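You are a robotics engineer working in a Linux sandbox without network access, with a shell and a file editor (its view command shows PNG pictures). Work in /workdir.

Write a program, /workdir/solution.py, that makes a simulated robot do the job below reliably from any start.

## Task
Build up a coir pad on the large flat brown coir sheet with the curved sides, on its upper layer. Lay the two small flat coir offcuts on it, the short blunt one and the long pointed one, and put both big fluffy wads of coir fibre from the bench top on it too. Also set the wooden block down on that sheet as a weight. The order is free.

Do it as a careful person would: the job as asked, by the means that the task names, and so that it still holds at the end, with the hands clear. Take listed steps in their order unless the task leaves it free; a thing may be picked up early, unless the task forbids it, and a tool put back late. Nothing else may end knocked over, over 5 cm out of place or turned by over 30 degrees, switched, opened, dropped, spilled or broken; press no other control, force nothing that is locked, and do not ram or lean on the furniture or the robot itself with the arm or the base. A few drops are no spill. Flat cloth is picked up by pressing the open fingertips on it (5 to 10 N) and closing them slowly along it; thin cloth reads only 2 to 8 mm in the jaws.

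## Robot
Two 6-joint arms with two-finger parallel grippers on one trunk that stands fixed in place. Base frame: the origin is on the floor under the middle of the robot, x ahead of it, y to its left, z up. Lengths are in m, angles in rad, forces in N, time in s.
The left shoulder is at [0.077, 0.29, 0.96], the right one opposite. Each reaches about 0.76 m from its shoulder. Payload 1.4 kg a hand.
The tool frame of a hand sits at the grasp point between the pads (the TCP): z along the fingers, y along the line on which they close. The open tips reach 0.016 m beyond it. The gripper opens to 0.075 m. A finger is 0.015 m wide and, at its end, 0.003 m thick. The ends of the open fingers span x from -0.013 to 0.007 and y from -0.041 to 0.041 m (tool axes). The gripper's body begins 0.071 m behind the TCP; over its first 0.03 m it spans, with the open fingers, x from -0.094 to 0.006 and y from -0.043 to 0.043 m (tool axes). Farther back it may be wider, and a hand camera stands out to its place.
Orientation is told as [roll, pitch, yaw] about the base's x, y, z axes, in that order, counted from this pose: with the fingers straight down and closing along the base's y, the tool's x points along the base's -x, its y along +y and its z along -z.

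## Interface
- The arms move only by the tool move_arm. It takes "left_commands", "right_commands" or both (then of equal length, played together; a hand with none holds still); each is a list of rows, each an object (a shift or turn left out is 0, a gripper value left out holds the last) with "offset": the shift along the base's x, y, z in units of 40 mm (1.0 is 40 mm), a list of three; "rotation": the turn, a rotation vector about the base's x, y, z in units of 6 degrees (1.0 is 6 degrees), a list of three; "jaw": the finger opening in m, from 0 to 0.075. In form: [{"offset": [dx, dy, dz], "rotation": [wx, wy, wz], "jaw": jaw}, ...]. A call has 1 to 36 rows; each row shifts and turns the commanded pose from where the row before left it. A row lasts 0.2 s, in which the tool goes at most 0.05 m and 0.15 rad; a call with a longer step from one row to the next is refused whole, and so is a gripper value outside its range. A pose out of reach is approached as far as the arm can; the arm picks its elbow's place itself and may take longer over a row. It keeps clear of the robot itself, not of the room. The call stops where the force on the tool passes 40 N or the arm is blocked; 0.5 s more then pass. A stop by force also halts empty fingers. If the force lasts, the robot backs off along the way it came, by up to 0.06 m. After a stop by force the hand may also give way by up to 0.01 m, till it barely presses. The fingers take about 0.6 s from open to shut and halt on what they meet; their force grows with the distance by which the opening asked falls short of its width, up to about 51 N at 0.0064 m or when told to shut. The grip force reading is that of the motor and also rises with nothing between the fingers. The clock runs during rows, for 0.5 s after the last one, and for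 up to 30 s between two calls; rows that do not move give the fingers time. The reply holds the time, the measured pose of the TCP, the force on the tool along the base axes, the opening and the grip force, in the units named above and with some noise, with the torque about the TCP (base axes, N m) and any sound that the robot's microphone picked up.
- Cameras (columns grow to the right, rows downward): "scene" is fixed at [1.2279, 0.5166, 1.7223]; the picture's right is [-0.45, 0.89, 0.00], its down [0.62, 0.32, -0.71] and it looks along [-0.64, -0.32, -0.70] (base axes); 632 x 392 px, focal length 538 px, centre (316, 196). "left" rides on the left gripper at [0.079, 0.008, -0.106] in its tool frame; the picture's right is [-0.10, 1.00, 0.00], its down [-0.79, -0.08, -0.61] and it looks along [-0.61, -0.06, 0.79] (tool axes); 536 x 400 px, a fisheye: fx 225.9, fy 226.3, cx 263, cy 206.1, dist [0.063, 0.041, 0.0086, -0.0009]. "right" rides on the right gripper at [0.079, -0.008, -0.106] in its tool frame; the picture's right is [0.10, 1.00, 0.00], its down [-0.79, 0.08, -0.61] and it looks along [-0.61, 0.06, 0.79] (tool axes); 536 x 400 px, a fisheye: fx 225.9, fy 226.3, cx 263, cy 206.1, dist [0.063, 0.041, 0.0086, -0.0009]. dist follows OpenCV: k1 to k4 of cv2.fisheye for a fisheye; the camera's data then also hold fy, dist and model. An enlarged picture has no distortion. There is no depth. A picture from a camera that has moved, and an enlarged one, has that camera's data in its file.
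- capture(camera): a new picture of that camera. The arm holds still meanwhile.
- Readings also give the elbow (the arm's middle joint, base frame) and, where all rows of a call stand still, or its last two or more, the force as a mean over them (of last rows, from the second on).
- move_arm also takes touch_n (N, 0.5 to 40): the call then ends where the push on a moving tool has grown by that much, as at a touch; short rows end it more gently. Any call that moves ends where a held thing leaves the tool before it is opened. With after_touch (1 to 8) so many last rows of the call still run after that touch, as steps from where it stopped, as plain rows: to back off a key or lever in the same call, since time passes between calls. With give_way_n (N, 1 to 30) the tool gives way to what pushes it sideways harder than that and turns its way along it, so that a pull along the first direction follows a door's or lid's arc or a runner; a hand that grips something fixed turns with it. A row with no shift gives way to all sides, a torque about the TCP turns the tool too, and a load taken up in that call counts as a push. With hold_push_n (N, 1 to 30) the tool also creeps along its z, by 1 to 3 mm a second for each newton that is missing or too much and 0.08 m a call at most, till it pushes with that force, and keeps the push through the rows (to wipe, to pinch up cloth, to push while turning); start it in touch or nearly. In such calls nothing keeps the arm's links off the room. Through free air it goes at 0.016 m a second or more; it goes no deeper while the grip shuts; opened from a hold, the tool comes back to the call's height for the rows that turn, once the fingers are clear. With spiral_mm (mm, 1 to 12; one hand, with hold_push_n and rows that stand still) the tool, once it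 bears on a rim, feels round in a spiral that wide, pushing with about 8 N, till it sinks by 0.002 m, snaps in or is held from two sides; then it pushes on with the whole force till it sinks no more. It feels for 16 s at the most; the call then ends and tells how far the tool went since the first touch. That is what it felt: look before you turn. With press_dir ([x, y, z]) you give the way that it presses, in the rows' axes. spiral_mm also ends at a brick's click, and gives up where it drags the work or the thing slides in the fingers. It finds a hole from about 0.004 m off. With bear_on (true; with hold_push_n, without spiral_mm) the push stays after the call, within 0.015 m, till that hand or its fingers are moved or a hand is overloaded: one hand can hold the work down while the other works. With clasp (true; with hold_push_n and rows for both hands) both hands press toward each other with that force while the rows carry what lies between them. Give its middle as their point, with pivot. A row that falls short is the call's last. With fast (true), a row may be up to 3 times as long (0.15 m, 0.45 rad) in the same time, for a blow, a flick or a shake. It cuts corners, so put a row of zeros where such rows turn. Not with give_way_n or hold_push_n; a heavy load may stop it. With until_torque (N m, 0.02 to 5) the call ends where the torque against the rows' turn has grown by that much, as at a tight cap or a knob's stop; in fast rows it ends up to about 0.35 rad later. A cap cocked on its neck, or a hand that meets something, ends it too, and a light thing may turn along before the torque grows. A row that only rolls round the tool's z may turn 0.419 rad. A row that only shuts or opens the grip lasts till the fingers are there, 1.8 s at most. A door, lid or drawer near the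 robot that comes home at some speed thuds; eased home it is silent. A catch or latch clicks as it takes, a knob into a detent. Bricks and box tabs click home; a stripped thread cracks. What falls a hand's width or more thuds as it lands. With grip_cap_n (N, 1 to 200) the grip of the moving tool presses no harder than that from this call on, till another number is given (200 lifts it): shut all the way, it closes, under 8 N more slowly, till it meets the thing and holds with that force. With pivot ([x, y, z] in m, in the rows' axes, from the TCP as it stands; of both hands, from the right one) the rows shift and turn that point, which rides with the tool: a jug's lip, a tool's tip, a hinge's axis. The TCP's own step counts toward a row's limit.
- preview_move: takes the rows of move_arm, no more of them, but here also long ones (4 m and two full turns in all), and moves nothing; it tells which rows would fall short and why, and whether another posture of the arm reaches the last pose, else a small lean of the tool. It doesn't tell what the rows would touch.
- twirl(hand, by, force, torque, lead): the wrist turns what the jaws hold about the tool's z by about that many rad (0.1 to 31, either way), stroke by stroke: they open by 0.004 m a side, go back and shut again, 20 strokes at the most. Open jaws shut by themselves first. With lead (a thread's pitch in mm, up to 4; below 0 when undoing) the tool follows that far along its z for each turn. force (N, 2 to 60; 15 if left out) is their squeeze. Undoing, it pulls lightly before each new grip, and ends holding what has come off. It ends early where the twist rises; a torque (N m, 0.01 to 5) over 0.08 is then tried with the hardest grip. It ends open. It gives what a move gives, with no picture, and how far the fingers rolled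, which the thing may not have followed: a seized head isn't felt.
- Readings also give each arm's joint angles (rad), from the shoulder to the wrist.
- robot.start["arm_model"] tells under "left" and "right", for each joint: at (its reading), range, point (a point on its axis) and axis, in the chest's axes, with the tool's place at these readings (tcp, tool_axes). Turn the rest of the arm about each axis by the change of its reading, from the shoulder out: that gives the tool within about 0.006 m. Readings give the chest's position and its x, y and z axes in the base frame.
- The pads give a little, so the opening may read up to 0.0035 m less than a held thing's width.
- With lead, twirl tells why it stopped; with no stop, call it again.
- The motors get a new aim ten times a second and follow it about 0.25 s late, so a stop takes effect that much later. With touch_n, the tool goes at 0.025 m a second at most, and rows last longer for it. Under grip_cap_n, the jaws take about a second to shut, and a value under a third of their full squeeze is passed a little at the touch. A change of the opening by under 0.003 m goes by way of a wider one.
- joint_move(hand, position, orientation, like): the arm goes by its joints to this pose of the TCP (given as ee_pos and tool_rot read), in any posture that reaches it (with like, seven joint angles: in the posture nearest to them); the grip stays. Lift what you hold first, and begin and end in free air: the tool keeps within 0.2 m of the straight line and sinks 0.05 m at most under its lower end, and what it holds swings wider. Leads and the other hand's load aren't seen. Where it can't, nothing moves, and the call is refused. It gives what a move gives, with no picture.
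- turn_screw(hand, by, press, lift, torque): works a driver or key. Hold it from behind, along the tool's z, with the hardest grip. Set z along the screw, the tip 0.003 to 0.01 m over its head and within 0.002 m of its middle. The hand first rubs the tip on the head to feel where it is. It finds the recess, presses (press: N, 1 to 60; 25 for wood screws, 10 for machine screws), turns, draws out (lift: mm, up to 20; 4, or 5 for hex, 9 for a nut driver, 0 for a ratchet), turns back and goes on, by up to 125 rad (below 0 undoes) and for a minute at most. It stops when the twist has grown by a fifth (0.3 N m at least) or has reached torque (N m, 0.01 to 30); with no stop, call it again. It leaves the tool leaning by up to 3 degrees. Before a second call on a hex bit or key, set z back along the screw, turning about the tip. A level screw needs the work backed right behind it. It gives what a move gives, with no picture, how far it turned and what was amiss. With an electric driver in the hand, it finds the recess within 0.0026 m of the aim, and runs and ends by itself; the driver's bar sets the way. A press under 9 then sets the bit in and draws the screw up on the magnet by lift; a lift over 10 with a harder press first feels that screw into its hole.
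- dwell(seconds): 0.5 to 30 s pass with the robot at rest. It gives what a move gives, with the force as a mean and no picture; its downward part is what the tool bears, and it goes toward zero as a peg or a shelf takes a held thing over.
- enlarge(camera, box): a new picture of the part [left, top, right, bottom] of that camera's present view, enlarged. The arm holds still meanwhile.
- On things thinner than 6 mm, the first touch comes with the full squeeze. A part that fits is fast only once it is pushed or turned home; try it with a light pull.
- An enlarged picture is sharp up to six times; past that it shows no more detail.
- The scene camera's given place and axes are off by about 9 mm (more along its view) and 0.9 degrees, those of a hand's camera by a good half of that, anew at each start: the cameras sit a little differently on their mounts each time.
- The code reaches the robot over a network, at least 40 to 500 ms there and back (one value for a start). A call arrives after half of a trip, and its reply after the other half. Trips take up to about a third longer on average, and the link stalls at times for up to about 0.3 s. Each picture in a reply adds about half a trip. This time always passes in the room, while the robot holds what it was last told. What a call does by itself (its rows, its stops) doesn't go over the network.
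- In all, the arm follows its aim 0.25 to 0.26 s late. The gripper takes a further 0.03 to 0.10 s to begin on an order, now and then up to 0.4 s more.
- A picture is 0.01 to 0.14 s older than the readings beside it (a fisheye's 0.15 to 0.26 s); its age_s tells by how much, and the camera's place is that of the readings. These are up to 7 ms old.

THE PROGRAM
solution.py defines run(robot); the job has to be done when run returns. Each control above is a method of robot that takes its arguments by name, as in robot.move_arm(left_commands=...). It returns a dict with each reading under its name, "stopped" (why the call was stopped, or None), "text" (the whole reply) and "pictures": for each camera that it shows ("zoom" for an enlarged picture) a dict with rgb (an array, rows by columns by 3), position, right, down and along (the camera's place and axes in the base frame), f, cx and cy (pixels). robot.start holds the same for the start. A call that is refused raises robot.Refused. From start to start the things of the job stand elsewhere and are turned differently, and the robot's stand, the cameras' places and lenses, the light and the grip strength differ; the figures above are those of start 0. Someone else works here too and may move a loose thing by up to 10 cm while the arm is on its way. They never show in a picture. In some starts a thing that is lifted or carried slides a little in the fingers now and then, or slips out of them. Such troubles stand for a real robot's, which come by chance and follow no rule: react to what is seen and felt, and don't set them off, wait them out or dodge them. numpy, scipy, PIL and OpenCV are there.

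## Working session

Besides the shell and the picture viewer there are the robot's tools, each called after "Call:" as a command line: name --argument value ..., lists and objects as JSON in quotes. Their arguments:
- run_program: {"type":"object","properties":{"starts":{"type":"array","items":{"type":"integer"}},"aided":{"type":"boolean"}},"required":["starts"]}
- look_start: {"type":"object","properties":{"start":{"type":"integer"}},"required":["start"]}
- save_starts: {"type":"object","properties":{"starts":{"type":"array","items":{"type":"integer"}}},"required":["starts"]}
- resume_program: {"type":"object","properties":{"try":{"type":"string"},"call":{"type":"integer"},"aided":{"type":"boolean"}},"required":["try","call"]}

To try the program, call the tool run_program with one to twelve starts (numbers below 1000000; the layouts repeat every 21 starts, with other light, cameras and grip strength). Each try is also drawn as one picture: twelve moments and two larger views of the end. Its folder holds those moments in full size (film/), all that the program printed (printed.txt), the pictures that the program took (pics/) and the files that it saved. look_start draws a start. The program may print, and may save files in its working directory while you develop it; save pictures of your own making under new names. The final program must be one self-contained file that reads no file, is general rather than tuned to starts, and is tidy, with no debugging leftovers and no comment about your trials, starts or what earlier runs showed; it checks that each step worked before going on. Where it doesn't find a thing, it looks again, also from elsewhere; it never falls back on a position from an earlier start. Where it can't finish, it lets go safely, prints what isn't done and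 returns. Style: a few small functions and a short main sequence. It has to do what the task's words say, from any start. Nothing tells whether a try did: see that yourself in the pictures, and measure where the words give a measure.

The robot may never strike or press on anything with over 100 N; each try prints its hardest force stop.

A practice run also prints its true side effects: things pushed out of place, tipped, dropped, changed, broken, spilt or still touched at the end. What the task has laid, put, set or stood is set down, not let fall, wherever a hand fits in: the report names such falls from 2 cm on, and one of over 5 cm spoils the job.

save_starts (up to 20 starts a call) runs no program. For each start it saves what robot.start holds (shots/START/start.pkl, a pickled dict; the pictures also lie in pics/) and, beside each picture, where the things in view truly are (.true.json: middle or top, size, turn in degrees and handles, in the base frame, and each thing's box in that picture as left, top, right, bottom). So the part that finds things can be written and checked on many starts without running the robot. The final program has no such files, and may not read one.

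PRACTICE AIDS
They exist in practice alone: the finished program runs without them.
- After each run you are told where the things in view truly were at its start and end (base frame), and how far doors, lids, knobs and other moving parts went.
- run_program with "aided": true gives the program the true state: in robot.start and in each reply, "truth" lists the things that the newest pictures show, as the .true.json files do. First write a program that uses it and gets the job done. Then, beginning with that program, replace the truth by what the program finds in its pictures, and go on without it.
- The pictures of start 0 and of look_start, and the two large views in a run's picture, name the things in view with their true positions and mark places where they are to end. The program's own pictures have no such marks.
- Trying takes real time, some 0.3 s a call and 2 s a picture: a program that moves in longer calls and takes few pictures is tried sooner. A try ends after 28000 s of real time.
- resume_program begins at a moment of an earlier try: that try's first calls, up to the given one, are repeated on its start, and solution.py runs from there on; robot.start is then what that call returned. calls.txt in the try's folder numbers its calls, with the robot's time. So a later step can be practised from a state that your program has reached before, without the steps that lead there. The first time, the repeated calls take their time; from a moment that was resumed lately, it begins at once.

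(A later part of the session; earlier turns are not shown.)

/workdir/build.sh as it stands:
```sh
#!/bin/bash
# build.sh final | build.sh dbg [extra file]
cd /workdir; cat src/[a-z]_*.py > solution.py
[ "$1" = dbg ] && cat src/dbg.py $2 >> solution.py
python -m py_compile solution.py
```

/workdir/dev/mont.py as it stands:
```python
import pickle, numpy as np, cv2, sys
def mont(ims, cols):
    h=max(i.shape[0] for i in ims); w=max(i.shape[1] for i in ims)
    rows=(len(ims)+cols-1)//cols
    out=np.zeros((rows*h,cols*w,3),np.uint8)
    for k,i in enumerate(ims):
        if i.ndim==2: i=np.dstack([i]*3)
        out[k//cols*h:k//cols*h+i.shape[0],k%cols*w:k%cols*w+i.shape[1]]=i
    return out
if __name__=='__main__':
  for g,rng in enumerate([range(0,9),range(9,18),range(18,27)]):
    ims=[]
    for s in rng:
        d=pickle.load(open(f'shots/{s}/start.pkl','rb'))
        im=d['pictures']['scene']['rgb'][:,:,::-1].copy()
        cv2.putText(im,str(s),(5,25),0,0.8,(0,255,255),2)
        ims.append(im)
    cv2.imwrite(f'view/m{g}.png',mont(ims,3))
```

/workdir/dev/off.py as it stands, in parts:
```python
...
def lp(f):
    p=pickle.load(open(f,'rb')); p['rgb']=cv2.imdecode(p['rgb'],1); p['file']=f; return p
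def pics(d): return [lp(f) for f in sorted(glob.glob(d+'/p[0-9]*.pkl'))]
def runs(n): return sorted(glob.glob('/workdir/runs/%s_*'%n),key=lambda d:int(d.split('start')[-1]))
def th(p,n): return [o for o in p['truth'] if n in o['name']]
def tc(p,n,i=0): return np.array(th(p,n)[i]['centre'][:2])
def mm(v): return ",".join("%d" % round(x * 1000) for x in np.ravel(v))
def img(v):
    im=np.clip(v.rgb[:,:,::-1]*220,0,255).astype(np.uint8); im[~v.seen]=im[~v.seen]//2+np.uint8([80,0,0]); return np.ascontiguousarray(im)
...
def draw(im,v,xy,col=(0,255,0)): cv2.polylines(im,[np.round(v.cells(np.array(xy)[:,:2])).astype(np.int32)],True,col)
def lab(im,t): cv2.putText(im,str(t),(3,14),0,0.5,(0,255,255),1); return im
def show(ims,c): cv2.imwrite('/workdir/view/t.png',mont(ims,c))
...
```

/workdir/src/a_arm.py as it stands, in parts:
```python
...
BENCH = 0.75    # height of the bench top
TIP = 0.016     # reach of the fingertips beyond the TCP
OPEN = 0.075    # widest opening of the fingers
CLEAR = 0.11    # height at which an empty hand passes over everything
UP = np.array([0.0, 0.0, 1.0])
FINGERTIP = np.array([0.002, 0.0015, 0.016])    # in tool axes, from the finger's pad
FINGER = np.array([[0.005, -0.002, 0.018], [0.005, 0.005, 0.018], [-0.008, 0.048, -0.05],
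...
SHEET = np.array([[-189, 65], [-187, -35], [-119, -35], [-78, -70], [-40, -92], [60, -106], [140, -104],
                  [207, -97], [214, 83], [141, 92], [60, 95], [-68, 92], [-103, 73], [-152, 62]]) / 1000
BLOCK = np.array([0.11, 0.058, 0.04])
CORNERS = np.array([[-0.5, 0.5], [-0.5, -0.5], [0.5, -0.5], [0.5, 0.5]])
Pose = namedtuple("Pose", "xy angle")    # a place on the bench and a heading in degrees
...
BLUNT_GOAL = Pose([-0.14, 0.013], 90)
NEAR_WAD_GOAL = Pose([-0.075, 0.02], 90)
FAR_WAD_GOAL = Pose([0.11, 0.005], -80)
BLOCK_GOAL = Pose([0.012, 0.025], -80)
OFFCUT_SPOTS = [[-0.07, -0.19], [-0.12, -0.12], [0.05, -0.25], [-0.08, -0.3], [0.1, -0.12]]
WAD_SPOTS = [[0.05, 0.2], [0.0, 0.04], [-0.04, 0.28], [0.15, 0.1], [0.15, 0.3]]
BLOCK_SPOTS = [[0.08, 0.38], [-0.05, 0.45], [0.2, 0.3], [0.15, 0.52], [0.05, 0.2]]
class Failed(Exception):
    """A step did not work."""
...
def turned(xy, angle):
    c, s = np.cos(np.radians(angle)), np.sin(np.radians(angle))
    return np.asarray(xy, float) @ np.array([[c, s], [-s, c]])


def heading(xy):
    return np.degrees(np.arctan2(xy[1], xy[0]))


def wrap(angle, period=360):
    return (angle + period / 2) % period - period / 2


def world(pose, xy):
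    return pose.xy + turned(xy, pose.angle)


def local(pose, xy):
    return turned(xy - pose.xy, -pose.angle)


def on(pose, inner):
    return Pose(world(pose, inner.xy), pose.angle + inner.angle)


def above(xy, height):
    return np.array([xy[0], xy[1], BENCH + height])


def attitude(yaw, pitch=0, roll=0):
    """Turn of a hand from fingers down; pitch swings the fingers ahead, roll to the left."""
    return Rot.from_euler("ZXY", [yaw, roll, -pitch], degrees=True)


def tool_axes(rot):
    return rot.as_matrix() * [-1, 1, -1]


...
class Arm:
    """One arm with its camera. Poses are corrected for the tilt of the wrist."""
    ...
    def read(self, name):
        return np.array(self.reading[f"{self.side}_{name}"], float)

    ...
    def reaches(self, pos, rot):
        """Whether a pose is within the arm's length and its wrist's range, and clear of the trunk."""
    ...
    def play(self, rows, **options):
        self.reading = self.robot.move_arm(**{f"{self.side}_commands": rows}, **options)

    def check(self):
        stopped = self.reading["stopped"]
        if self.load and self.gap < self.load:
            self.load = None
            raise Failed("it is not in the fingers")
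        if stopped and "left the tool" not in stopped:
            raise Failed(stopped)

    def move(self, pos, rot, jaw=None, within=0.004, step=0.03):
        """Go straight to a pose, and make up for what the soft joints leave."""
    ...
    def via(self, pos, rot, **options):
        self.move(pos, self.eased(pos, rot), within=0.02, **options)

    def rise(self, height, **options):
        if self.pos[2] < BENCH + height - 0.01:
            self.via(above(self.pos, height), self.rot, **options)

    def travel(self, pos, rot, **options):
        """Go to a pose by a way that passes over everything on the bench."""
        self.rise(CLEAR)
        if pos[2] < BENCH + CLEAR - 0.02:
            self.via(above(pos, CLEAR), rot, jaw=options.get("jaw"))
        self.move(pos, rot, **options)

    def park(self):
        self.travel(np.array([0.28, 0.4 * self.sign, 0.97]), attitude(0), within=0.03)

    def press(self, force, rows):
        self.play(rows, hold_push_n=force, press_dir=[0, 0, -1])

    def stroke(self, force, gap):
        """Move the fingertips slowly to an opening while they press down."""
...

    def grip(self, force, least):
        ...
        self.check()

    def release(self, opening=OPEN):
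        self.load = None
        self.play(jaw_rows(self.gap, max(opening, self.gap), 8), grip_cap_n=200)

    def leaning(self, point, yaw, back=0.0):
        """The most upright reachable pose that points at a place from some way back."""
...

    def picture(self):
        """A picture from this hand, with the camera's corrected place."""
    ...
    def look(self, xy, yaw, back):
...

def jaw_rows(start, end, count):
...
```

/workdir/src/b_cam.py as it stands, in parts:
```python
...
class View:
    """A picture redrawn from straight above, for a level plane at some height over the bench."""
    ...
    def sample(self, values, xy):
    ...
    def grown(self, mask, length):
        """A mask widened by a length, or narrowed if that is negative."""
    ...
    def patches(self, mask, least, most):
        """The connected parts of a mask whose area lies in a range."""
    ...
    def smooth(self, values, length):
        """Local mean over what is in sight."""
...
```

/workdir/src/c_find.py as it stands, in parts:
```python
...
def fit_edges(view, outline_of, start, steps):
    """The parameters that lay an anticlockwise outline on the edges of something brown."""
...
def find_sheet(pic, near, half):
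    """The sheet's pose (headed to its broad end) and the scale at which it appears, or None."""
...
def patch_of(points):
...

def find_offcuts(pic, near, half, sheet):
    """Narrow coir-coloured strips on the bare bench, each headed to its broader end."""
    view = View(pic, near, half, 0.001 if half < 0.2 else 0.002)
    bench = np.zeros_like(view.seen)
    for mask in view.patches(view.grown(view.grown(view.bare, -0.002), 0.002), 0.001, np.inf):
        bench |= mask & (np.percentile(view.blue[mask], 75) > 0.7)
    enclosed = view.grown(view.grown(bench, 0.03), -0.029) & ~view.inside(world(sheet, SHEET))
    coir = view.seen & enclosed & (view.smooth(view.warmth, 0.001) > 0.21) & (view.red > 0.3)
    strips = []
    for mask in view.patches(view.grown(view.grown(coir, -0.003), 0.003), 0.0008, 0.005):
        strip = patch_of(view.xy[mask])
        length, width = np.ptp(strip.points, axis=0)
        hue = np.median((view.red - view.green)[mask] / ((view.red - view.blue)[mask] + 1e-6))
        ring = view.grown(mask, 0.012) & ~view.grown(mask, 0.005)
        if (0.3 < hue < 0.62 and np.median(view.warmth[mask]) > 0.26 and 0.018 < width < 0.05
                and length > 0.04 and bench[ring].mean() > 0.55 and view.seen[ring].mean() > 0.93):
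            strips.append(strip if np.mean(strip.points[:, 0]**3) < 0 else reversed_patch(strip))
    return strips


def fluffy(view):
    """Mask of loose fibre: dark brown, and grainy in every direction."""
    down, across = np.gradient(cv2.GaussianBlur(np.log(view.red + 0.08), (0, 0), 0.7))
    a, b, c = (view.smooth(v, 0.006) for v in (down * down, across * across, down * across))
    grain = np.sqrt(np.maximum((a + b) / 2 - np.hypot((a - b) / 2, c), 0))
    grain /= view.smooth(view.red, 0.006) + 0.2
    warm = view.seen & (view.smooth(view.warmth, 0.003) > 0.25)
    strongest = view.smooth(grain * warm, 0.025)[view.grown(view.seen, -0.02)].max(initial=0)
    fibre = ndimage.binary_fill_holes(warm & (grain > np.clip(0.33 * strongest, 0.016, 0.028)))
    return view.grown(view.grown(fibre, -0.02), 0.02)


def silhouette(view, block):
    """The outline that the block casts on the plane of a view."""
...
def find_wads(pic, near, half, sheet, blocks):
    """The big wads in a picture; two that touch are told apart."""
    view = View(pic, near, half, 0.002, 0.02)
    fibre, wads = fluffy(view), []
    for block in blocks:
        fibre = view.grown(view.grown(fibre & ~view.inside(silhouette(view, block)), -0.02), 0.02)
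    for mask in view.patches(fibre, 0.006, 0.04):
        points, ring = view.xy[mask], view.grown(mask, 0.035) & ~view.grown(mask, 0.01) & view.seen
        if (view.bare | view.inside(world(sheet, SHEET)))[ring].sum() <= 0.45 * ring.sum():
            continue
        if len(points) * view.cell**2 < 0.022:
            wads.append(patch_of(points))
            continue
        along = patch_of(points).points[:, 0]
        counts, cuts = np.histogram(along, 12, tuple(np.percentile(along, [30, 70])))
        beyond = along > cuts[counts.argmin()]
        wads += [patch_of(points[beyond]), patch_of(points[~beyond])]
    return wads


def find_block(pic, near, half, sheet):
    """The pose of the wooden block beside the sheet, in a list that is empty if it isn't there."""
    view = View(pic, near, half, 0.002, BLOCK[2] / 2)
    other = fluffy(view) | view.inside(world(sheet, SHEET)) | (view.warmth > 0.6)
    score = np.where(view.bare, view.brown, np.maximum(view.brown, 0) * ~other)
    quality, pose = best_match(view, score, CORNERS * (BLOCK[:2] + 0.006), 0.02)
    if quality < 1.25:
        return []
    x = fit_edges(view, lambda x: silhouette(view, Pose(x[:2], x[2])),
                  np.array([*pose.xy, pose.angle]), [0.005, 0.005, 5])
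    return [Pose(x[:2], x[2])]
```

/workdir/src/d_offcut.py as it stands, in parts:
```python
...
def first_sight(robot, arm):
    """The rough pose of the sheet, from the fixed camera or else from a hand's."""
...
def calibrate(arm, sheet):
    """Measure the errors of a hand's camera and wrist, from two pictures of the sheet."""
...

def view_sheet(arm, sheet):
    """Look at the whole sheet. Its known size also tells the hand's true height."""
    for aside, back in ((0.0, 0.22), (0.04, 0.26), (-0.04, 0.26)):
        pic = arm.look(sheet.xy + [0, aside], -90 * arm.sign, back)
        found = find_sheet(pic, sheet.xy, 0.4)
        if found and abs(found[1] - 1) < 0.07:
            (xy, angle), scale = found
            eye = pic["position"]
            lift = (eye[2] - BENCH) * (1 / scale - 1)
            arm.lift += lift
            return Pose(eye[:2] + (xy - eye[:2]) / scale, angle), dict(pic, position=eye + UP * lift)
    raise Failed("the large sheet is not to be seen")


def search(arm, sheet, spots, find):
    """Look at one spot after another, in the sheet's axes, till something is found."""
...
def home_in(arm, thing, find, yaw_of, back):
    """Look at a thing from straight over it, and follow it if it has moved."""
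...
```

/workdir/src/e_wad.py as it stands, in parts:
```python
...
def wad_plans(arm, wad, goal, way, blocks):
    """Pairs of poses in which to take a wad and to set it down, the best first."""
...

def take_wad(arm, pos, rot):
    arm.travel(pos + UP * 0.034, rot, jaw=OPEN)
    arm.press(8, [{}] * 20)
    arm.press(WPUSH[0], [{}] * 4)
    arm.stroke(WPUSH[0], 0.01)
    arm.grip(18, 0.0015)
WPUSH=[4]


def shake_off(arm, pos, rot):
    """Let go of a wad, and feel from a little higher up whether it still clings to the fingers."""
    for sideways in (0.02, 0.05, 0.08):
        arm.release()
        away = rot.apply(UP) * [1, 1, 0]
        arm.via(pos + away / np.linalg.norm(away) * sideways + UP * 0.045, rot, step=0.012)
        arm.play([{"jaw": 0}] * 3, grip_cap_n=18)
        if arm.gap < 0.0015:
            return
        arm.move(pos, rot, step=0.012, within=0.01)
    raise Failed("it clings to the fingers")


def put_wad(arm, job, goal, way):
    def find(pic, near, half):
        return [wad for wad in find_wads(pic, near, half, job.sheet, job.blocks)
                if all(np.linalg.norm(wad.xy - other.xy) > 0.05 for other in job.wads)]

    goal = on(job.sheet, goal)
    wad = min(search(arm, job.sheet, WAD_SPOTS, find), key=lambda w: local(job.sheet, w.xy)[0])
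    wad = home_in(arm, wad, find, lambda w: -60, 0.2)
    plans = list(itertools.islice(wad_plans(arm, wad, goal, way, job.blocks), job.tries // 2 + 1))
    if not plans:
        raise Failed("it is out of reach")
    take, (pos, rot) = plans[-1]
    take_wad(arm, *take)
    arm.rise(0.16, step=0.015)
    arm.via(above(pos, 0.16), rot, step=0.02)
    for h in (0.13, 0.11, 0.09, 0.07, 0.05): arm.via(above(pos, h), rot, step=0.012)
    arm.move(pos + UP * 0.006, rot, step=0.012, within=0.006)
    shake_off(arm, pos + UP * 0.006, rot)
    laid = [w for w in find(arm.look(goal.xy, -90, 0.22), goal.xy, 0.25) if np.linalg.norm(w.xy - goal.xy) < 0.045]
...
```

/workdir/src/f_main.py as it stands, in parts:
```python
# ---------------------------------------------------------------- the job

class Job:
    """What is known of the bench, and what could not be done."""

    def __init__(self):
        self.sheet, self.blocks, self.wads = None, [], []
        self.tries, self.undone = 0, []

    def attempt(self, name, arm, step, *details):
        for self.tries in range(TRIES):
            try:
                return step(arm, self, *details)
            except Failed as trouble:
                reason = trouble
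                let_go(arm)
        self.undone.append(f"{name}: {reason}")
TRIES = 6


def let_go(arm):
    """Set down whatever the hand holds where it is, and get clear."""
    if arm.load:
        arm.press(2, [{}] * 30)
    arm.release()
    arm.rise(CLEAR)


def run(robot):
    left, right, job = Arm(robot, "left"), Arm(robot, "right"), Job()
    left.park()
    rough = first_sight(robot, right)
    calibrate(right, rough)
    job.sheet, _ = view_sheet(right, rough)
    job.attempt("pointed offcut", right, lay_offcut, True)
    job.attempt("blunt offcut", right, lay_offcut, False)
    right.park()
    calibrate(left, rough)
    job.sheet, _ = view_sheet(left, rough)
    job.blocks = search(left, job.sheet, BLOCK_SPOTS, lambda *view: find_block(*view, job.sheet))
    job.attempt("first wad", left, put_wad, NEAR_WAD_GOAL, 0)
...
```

```bash
cd /workdir && python - <<'E'
import re
s=open('src/a_arm.py').read()
s=s.replace('''UP = np.array([0.0, 0.0, 1.0])
''','''TRIES = 8       # how often a step is tried
UP = np.array([0.0, 0.0, 1.0])
''')
s=s.replace('''BLOCK = np.array([0.11, 0.058, 0.04])''','''UPPER_LAYER = np.clip(SHEET, -0.17, 0.17).astype(np.float32)
BLOCK = np.array([0.11, 0.058, 0.04])''')
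s=s.replace('NEAR_WAD_GOAL = Pose([-0.075, 0.02], 90)','NEAR_WAD_GOAL = Pose([-0.075, 0.015], 90)')
s=s.replace('BLOCK_GOAL = Pose([0.012, 0.025], -80)','BLOCK_GOAL = Pose([0.012, 0.022], -80)')
s=s.replace('''    def release(self, opening=OPEN):
        self.load = None
        self.play(jaw_rows(self.gap, max(opening, self.gap), 8), grip_cap_n=200)
''','''    def release(self, opening=OPEN, shift=0 * UP):
        """Open the fingers slowly, while the hand shifts."""
        self.load = None
        rows = jaw_rows(self.gap, max(opening, self.gap), 8)
        self.play([dict(row, offset=(shift / 8 / 0.04).tolist()) for row in rows], grip_cap_n=200)
''')
open('src/a_arm.py','w').write(s)

s=open('src/c_find.py').read()
s=s.replace('''def find_offcuts(pic''','''def bare_bench(view):
    """Mask of the large pale areas."""
    bench = np.zeros_like(view.seen)
    for mask in view.patches(view.grown(view.grown(view.bare, -0.002), 0.002), 0.001, np.inf):
        bench |= mask & (np.percentile(view.blue[mask], 75) > 0.7)
    return bench


def on_sheet(sheet, xy):
    """Whether a place lies well within the sheet's upper layer."""
    return cv2.pointPolygonTest(UPPER_LAYER, local(sheet, xy).tolist(), True) > 0.025


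def find_offcuts(pic''')
s=s.replace('''    bench = np.zeros_like(view.seen)
    for mask in view.patches(view.grown(view.grown(view.bare, -0.002), 0.002), 0.001, np.inf):
        bench |= mask & (np.percentile(view.blue[mask], 75) > 0.7)
    enclosed''','''    bench = bare_bench(view)
    enclosed''')
s=s.replace('''    fibre, wads = fluffy(view), []
''','''    fibre, bench, wads = fluffy(view), bare_bench(view) | view.inside(world(sheet, SHEET)), []
''')
s=s.replace('''        if (view.bare | view.inside(world(sheet, SHEET)))[ring].sum() <= 0.45 * ring.sum():
            continue
        if len(points) * view.cell**2 < 0.022:''','''        around = view.xy[ring & bench].astype(np.float32)
        if (len(around) <= 0.3 * ring.sum()
                or cv2.pointPolygonTest(cv2.convexHull(around), points.mean(0).tolist(), True) < 0.01):
            continue
        if len(points) * view.cell**2 < 0.027:''')
s=s.replace('''def find_block(pic, near, half, sheet):''','''def fit_block(pic, block):
    """The pose of the block on the bare bench, from a close guess, and how well it fits."""
    view = View(pic, block.xy, 0.14, 0.002, BLOCK[2])
    x = fit_edges(view, lambda x: silhouette(view, Pose(x[:2], x[2])),
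                  np.array([*block.xy, block.angle]), [0.005, 0.005, 5])
    block = Pose(x[:2], x[2])
    inside = view.inside(silhouette(view, block))
    return block, view.brown[inside].mean() - view.brown[view.grown(inside, 0.01) & ~inside].mean()


def find_block(pic, near, half, sheet):''')
s=s.replace('''    if quality < 1.25:
        return []
    x = fit_edges(view, lambda x: silhouette(view, Pose(x[:2], x[2])),
                  np.array([*pose.xy, pose.angle]), [0.005, 0.005, 5])
    return [Pose(x[:2], x[2])]
''','''    return [fit_block(pic, pose)[0]] if quality > 1.25 else []
''')
open('src/c_find.py','w').write(s)
E
cd dev; cat > t1.py <<'E'
from off import *
ims=[]
for d in runs('025'):
    if d.endswith('t9'): continue
    P=[p for p in pics(d) if 'set_block' in p['who'] or 'home_in' in p['who']][-5:]
    p=P[0]; sheet=Pose(tc(p,'coir ply'),0)
    b=find_block(p,tc(p,'block'),0.18,sheet)[0]
    print(d[-8:],mm(b.xy-tc(p,'block')),round(wrap(b.angle-th(p,'block')[0]['yaw'],180),1),fit_block(p,b)[1])
    for off in ([0,0],[0,.01],[0,.03],[.03,0],[-.03,0],[.06,0],[-.06,0],[0,.08]):
        g=Pose(world(b,off),b.angle); f,q=fit_block(P[1],g); print('   ',off,mm(local(b,f.xy)),round(f.angle-b.angle,1),round(float(q),2))
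E
python t1.py; python t2.py >/dev/null; cat > t3.py <<'E'
from off import *
import glob
# wad finder on all calibrated left-hand pictures
n=0
for d in sorted(glob.glob('../runs/c18_*'))+runs('025')+runs('026'):
    for p in pics(d):
        if p['side']!='left' or 'calib' in p['who'] or not p['truth'] or not th(p,'coir ply') or p['hand'][0][2]<0.88: continue
        o=th(p,'coir ply')[0]; c=np.array(o['own_corners']); s=Pose(np.array(o['centre'][:2]),heading(c[2]+c[3]-c[0]-c[1])+3.4)
        pos,ax,_=p['hand']; near=(pos+ax[:,2]*(pos[2]-BENCH)/-ax[2,2])[:2]
        W=find_wads(p,near,0.3,s,[Pose(tc(p,'block'),th(p,'block')[0]['yaw'])]); T=[np.array(o['centre'][:2]) for o in th(p,'wad')]; n+=1
        for w in W:
            e=min(np.linalg.norm(w.xy-t) for t in T)
            if e>0.04: print(p['file'][-20:],p['who'][10:],'false',mm(local(s,w.xy)),mm(e),len(w.points)*4e-6)
        for t in T:
            if np.linalg.norm(t-near)<0.13 and not any(np.linalg.norm(w.xy-t)<0.04 for w in W): print(p['file'][-20:],p['who'][10:],'missed',mm(t-near))
print(n)
E
python t3.py
```

```text
5_start1 -1,4 -1.2 1.6547948
    [0, 0] 0,-1 2.4 1.55
    [0, 0.01] 0,-1 2.4 1.59
    [0, 0.03] 0,-1 2.4 1.61
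    [0.03, 0] 0,-1 2.4 1.56
    [-0.03, 0] 0,-1 2.4 1.61
    [0.06, 0] 0,-1 2.4 1.61
    [-0.06, 0] 0,-1 2.1 1.59
    [0, 0.08] 75,82 9.1 0.21
5_start4 1,2 0.4 1.6878101
    [0, 0] 0,2 -5.2 1.58
    [0, 0.01] 1,1 -4.2 1.58
    [0, 0.03] 1,2 -5.1 1.57
    [0.03, 0] 1,3 -2.0 1.59
    [-0.03, 0] 1,1 -4.0 1.59
    [0.06, 0] 0,1 -5.2 1.58
    [-0.06, 0] -50,6 -6.0 0.61
    [0, 0.08] 122,89 10.3 0.63
5_start7 -3,5 -0.5 1.6329746
    [0, 0] 17,6 1.6 1.3
    [0, 0.01] 16,6 1.5 1.29
    [0, 0.03] 16,6 1.7 1.3
    [0.03, 0] 16,6 1.4 1.31
    [-0.03, 0] 17,6 1.6 1.3
    [0.06, 0] 17,6 1.5 1.31
    [-0.06, 0] 16,6 1.6 1.3
    [0, 0.08] -206,131 -16.7 0.6
_start19 -4,1 4.7 1.5923285
    [0, 0] -2,1 -3.7 1.18
    [0, 0.01] -3,1 -3.7 1.18
    [0, 0.03] 0,13 16.4 0.79
    [0.03, 0] -2,1 -3.7 1.18
    [-0.03, 0] -33,-4 6.0 1.12
    [0.06, 0] 1,1 -3.7 1.16
    [-0.06, 0] -33,-4 6.0 1.12
    [0, 0.08] 78,87 7.2 0.34
/c18_start1/p009.pkl look<run false 85,225 53 0.022283999999999998
c18_start26/p012.pkl look<run false -49,239 50 0.007816
/c18_start7/p005.pkl look<run false -255,-89 359 0.016512
/025_start1/p010.pkl look<put_wad false -264,-21 163 0.00934
/025_start1/p019.pkl look<set_block false -221,-19 124 0.008444
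/025_start7/p015.pkl look<home_in false -66,92 65 0.008496
/025_start9/p014.pkl look<search false 123,94 92 0.00664
/026_start9/p006.pkl look<view_sheet false -211,-92 335 0.0063
/026_start9/p011.pkl look<search false -45,18 44 0.007515999999999999
163
```

```bash
cd /workdir/dev && grep -n "def " ../src/c_find.py && cat > t4.py <<'E'
from off import *
ims=[]
for f in 'c18_start1/p009 c18_start26/p012 c18_start7/p005 025_start1/p010 025_start1/p019 025_start7/p015 025_start9/p014 026_start9/p006 026_start9/p011'.split():
    p=lp('../runs/'+f+'.pkl')
    o=th(p,'coir ply')[0]; c=np.array(o['own_corners']); s=Pose(np.array(o['centre'][:2]),heading(c[2]+c[3]-c[0]-c[1])+3.4)
    pos,ax,_=p['hand']; near=(pos+ax[:,2]*(pos[2]-BENCH)/-ax[2,2])[:2]
    v=View(p,near,0.3,0.002,0.02); im=img(v); b=bare_bench(v); im[b]=im[b]*np.array([.7,1,.7])
    for w in find_wads(p,near,0.3,s,[Pose(tc(p,'block'),th(p,'block')[0]['yaw'])]):
        draw(im,v,cv2.convexHull(world(w,w.points).astype(np.float32))[:,0],(0,0,255))
    ims.append(lab(im,f))
show(ims,5)
E
python t4.py
```

```text
3:def best_match(view, score, outline, band):
19:def fit_edges(view, outline_of, start, steps):
21:    def misfit(x, brown, width):
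39:def find_sheet(pic, near, half):
50:def patch_of(points):
56:def reversed_patch(patch):
60:def bare_bench(view):
68:def on_sheet(sheet, xy):
73:def find_offcuts(pic, near, half, sheet):
91:def fluffy(view):
103:def silhouette(view, block):
111:def find_wads(pic, near, half, sheet, blocks):
133:def fit_block(pic, block):
143:def find_block(pic, near, half, sheet):
```

View /workdir/view/t.png

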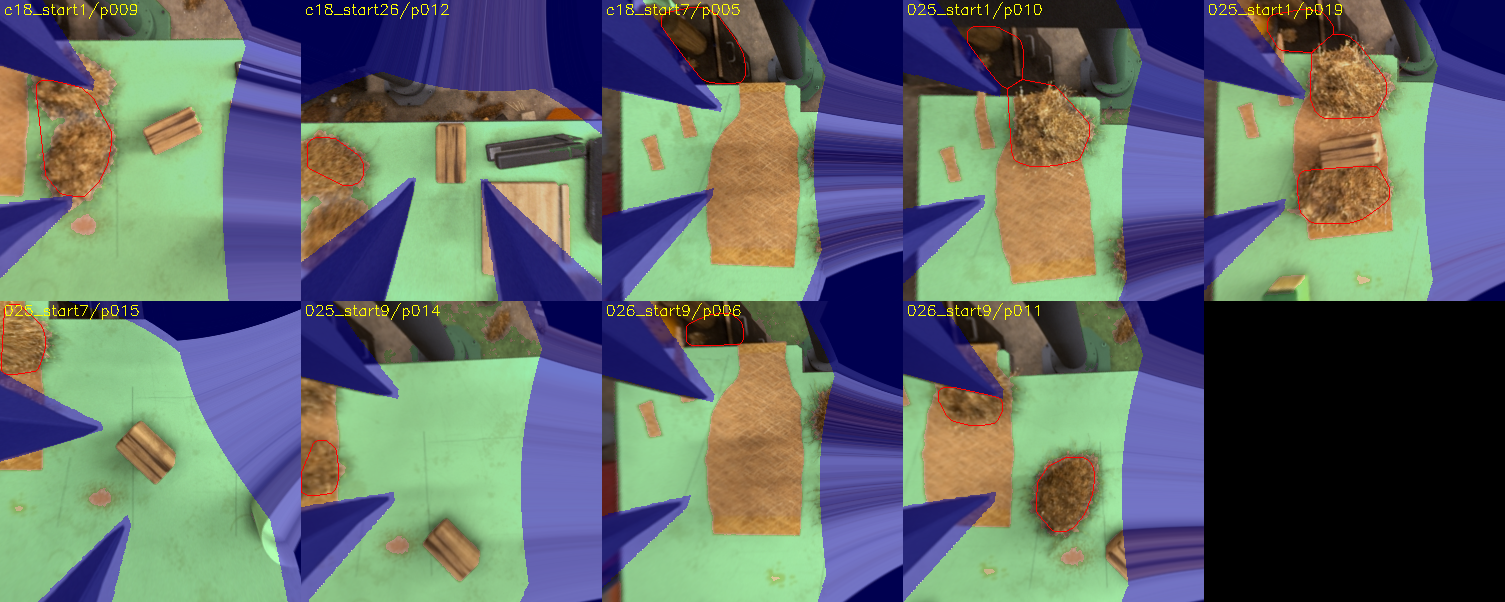

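```bash
cd /workdir/dev && cat > t5.py <<'E'
from off import *
import glob
tr=[];fa=[]
for d in sorted(glob.glob('../runs/c18_*'))+runs('025')+runs('026'):
    for p in pics(d):
        if p['side']!='left' or 'calib' in p['who'] or not p['truth'] or not th(p,'coir ply') or p['hand'][0][2]<0.88: continue
        o=th(p,'coir ply')[0]; c=np.array(o['own_corners']); s=Pose(np.array(o['centre'][:2]),heading(c[2]+c[3]-c[0]-c[1])+3.4)
        pos,ax,_=p['hand']; near=(pos+ax[:,2]*(pos[2]-BENCH)/-ax[2,2])[:2]
        W=find_wads(p,near,0.3,s,[Pose(tc(p,'block'),th(p,'block')[0]['yaw'])]); T=[np.array(o['centre'][:2]) for o in th(p,'wad')]
        v=View(p,near,0.3,0.002,0.02)
        for w in W:
            e=min(np.linalg.norm(w.xy-t) for t in T); r=v.sample(v.smooth(v.red,0.006),world(w,w.points))
            (tr if e<0.1 else fa).append(np.percentile(r,[2,10,50,90]))
print(np.percentile(tr,[0,2,10,50],axis=0)); print(np.array(fa))
E
python t5.py
```

```text
[[0.103 0.125 0.411 0.527]
 [0.206 0.272 0.445 0.567]
 [0.326 0.387 0.5   0.589]
 [0.409 0.454 0.558 0.665]]
[[0.117 0.137 0.218 0.351]
 [0.115 0.138 0.198 0.319]
 [0.122 0.145 0.219 0.434]
 [0.097 0.113 0.178 0.309]]
```

```bash
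cd /workdir && python - <<'E'
s=open('src/c_find.py').read()
s=s.replace('''    grain /= view.smooth(view.red, 0.006) + 0.2
    warm = view.seen & (view.smooth(view.warmth, 0.003) > 0.25)
''','''    light = view.smooth(view.red, 0.006)
    grain /= light + 0.2
    warm = view.seen & (view.smooth(view.warmth, 0.003) > 0.25) & (light > 0.27)
''')
s=s.replace('''        wads += [patch_of(points[beyond]), patch_of(points[~beyond])]
    return wads
''','''        wads += [patch_of(points[beyond]), patch_of(points[~beyond])]
    return [wad for wad in wads if np.abs(wad.xy - near).max() < half - 0.07]
''')
open('src/c_find.py','w').write(s)

s=open('src/d_offcut.py').read()
s=s.replace('''def view_sheet(arm, sheet):
    """Look at the whole sheet. Its known size also tells the hand's true height."""
    for aside, back in ((0.0, 0.22), (0.04, 0.26), (-0.04, 0.26)):
        pic = arm.look(sheet.xy + [0, aside], -90 * arm.sign, back)
        found = find_sheet(pic, sheet.xy, 0.4)
        if found and abs(found[1] - 1) < 0.07:
            (xy, angle), scale = found
            eye = pic["position"]
            lift = (eye[2] - BENCH) * (1 / scale - 1)
            arm.lift += lift
''','''def view_sheet(arm, sheet):
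    """Look at the whole sheet. The first time, its known size also tells the hand's true height."""
    for aside, back in ((0.0, 0.22), (0.04, 0.26), (-0.04, 0.26)):
        pic = arm.look(sheet.xy + [0, aside], -90 * arm.sign, back)
        found = find_sheet(pic, sheet.xy, 0.4)
        if found and abs(found[1] - 1) < 0.07:
            (xy, angle), scale = found
            eye = pic["position"]
            lift = 0.0 if arm.lift else (eye[2] - BENCH) * (1 / scale - 1)
            arm.lift += lift
''')
open('src/d_offcut.py','w').write(s)

s=open('src/e_wad.py').read()
a=s.index('def take_wad')
s=s[:a]+'''def take_wad(arm, pos, rot):
    creep = np.append(turned([0.006, 0], arm.bearing(pos)), 0)
    arm.travel(pos - creep + UP * 0.034, rot, jaw=OPEN)
    arm.press(8, [{}] * 20)
    arm.press(4, [{}] * 4)
    arm.stroke(4, 0.01)
    arm.grip(18, 0.0015)


def leave_wad(arm, pos, rot):
    """Set a wad down, and feel from a little higher up whether it still clings to the fingers."""
    across = tool_axes(rot)[:, 1]
    away = across * np.sign(across[2]) * [-1, -1, 1]    # toward the lower finger, and up
    for sideways in (0.01, 0.04, 0.07):
        arm.move(pos, rot, step=0.012, within=0.007)
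        arm.release(0.055, away * 0.02)
        arm.via(arm.pos + away * sideways + UP * 0.035, rot, jaw=OPEN, step=0.01)
        arm.play([{"jaw": 0}] * 3, grip_cap_n=18)
        if arm.gap < 0.0015:
            return
    raise Failed("it clings to the fingers")


def put_wad(arm, job, goal, way):
    def find(pic, near, half):
        return [wad for wad in find_wads(pic, near, half, job.sheet, job.blocks)
                if not on_sheet(job.sheet, wad.xy)
                and all(np.linalg.norm(wad.xy - laid.xy) > 0.06 for laid in job.wads)]

    wad = min(search(arm, job.sheet, WAD_SPOTS, find), key=lambda w: local(job.sheet, w.xy)[0])
    wad = home_in(arm, wad, find, lambda w: -60, 0.2)
    plans = wad_plans(arm, wad, on(job.sheet, goal), way, job.blocks)
    plans = list(itertools.islice(plans, job.tries // 2 + 1))
    if not plans:
        raise Failed("it is out of reach")
    take, (pos, rot) = plans[-1]
    take_wad(arm, *take)
    arm.rise(0.135, step=0.015)
    arm.via(above(pos, 0.135), rot, step=0.02)
    leave_wad(arm, pos + UP * 0.008, rot)


# ---------------------------------------------------------------- the block

def block_grip(arm, block, along, pitch, most_roll):
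    """A pose with the fingers on the long sides of the block, or None."""
    for roll in sorted(range(-most_roll, most_roll + 1, 4), key=abs):
        rot = attitude(block.angle, pitch, roll)
        pos = above(world(block, [along, 0]), 0.012 + OPEN / 2 * abs(np.sin(np.radians(roll))))
        pos += rot.apply(UP) * TIP * [0, 0, 1]
        if arm.reaches(pos, rot) and arm.reaches(pos + UP * 0.045, rot):
            return pos, rot
    return None


def block_plan(arm, block, goal):
    """Poses in which to take the block and to set it down level, or None."""
    for most_roll, along in itertools.product((0, 12), (-0.005, -0.018, -0.03)):
        for pitch, flip, turn in itertools.product((24, 16, 32, 8, 0, 40), (0, 180), (0, 10)):
            take = block_grip(arm, Pose(block.xy, block.angle + flip), along, pitch, most_roll)
            put = take and block_grip(arm, Pose(goal.xy, goal.angle + turn), along, pitch, 0)
            if put:
                return take, put
    return None


def block_goal(sheet, wads):
    """The place nearest the sheet's middle that the wads leave free."""
    def merit(x):
        room = min([abs(x - local(sheet, wad.xy)[0]) for wad in wads] + [0.105])
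        return room - 0.2 * abs(x - BLOCK_GOAL.xy[0])

    return on(sheet, Pose([max(np.arange(-0.05, 0.11, 0.002), key=merit), BLOCK_GOAL.xy[1]], BLOCK_GOAL.angle))


def swing_round(arm, block):
    """Push the near end of a far block aside, so that it points more toward the shoulder."""
    bearing = arm.bearing(block.xy)
    skew = wrap(block.angle - bearing, 180)
    side, pivot = np.sign(skew), block.xy + turned([0.02, 0], bearing + skew)
    places = [pivot + turned([-0.06, -0.036 * side], bearing + skew + side * turn) for turn in (20, -10, -40)]
    path = [arm.leaning(above(xy, 0.018), bearing - 95 * side, TIP) for xy in places]
    arm.travel(*path[0], jaw=0)
    for pos, rot in path[1:] + path[1:2]:
        arm.move(pos, rot, step=0.008, within=0.008)
    arm.rise(CLEAR)


def take_block(arm, block, pos, rot):
    """Line the fingers up by a last look from just over the block, then lower them and grip."""
    arm.travel(pos + UP * 0.045, rot, jaw=OPEN, within=0.003)
    seen, quality = fit_block(arm.picture(), block)
    if quality < 0.9 or np.linalg.norm(seen.xy - block.xy) > 0.025 or abs(seen.angle - block.angle) > 10:
        raise Failed("it is no longer where it was")
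    pos = pos + np.append(turned([0, 0.6 * local(block, seen.xy)[1]], block.angle), 0)
    arm.move(pos + UP * 0.034, rot, within=0.003)
    for _ in range(2):
        arm.move(pos, rot, step=0.01, within=0.03)
    if arm.pos[2] > pos[2] + 0.012:
        raise Failed("the fingers did not pass it")
    arm.grip(200, BLOCK[2] - 0.008)


def set_block(arm, job):
    def find(pic, near, half):
        return find_block(pic, near, half, job.sheet)

    goal = block_goal(job.sheet, job.wads)
    block = search(arm, job.sheet, BLOCK_SPOTS, find)[0]
    block = home_in(arm, block, find, lambda b: arm.bearing(b.xy) - 60, 0.17)
    plan = block_plan(arm, block, goal)
    if not plan:
        swing_round(arm, block)
        raise Failed("it is out of reach")
    take, (pos, rot) = plan
    take_block(arm, block, *take)
    height = arm.pos[2] - BENCH
    arm.rise(height + 0.04, step=0.012)
    arm.via(above(pos[:2] - turned([0.1, 0], goal.angle), height + 0.04), rot, step=0.02)
    arm.move(above(pos, height + 0.04), rot, step=0.02)
    arm.move(above(pos, height + 0.01), rot, step=0.01, within=0.008)
    arm.press(3, [{}] * 10)
    arm.check()
    arm.release()
    arm.rise(CLEAR, step=0.015)


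'''
open('src/e_wad.py','w').write(s)

open('src/f_main.py','w').write('''# ---------------------------------------------------------------- the job

class Job:
    """What is known of the bench, and what could not be done."""

    def __init__(self):
        self.sheet, self.blocks, self.wads = None, [], []
        self.tries, self.undone = 0, []

    def survey(self, arm):
        self.sheet, pic = view_sheet(arm, self.sheet)
        wads = find_wads(pic, self.sheet.xy, 0.3, self.sheet, self.blocks)
        self.wads = [wad for wad in wads if on_sheet(self.sheet, wad.xy)]

    def attempt(self, name, arm, step, done, *details):
        for self.tries in range(TRIES):
            reason = None
            try:
                step(arm, self, *details)
            except Failed as trouble:
                reason = trouble
                let_go(arm)
            self.survey(arm)
            if done() if done else not reason:
                return
        self.undone.append(f"{name}: {reason}")


def let_go(arm):
    """Set down whatever the hand holds where it is, and get clear."""
    if arm.load:
        arm.press(2, [{}] * 30)
    arm.release()
    arm.rise(CLEAR)


def run(robot):
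    left, right, job = Arm(robot, "left"), Arm(robot, "right"), Job()
    left.park()
    job.sheet = first_sight(robot, right)
    calibrate(right, job.sheet)
    job.survey(right)
    job.attempt("pointed offcut", right, lay_offcut, None, True)
    job.attempt("blunt offcut", right, lay_offcut, None, False)
    right.park()
    calibrate(left, job.sheet)
    job.survey(left)
    job.blocks = search(left, job.sheet, BLOCK_SPOTS, lambda *view: find_block(*view, job.sheet))
    job.attempt("first wad", left, put_wad, lambda: len(job.wads) > 0, NEAR_WAD_GOAL, 0)
    job.attempt("second wad", left, put_wad, lambda: len(job.wads) > 1, FAR_WAD_GOAL, -90)
    job.attempt("block", left, set_block, None)
    left.park()
    for line in job.undone:
        print("Not done:", line)
''')
E
./build.sh dbg; cd dev; python t3.py
```

```text
/c18_start1/p009.pkl look<run false 85,225 53 0.022283999999999998
/025_start7/p011.pkl look<search false -37,30 40 0.010176
/026_start9/p011.pkl look<search false -45,18 44 0.007515999999999999
026_start19/p011.pkl look<search false -48,21 40 0.00686
163
```

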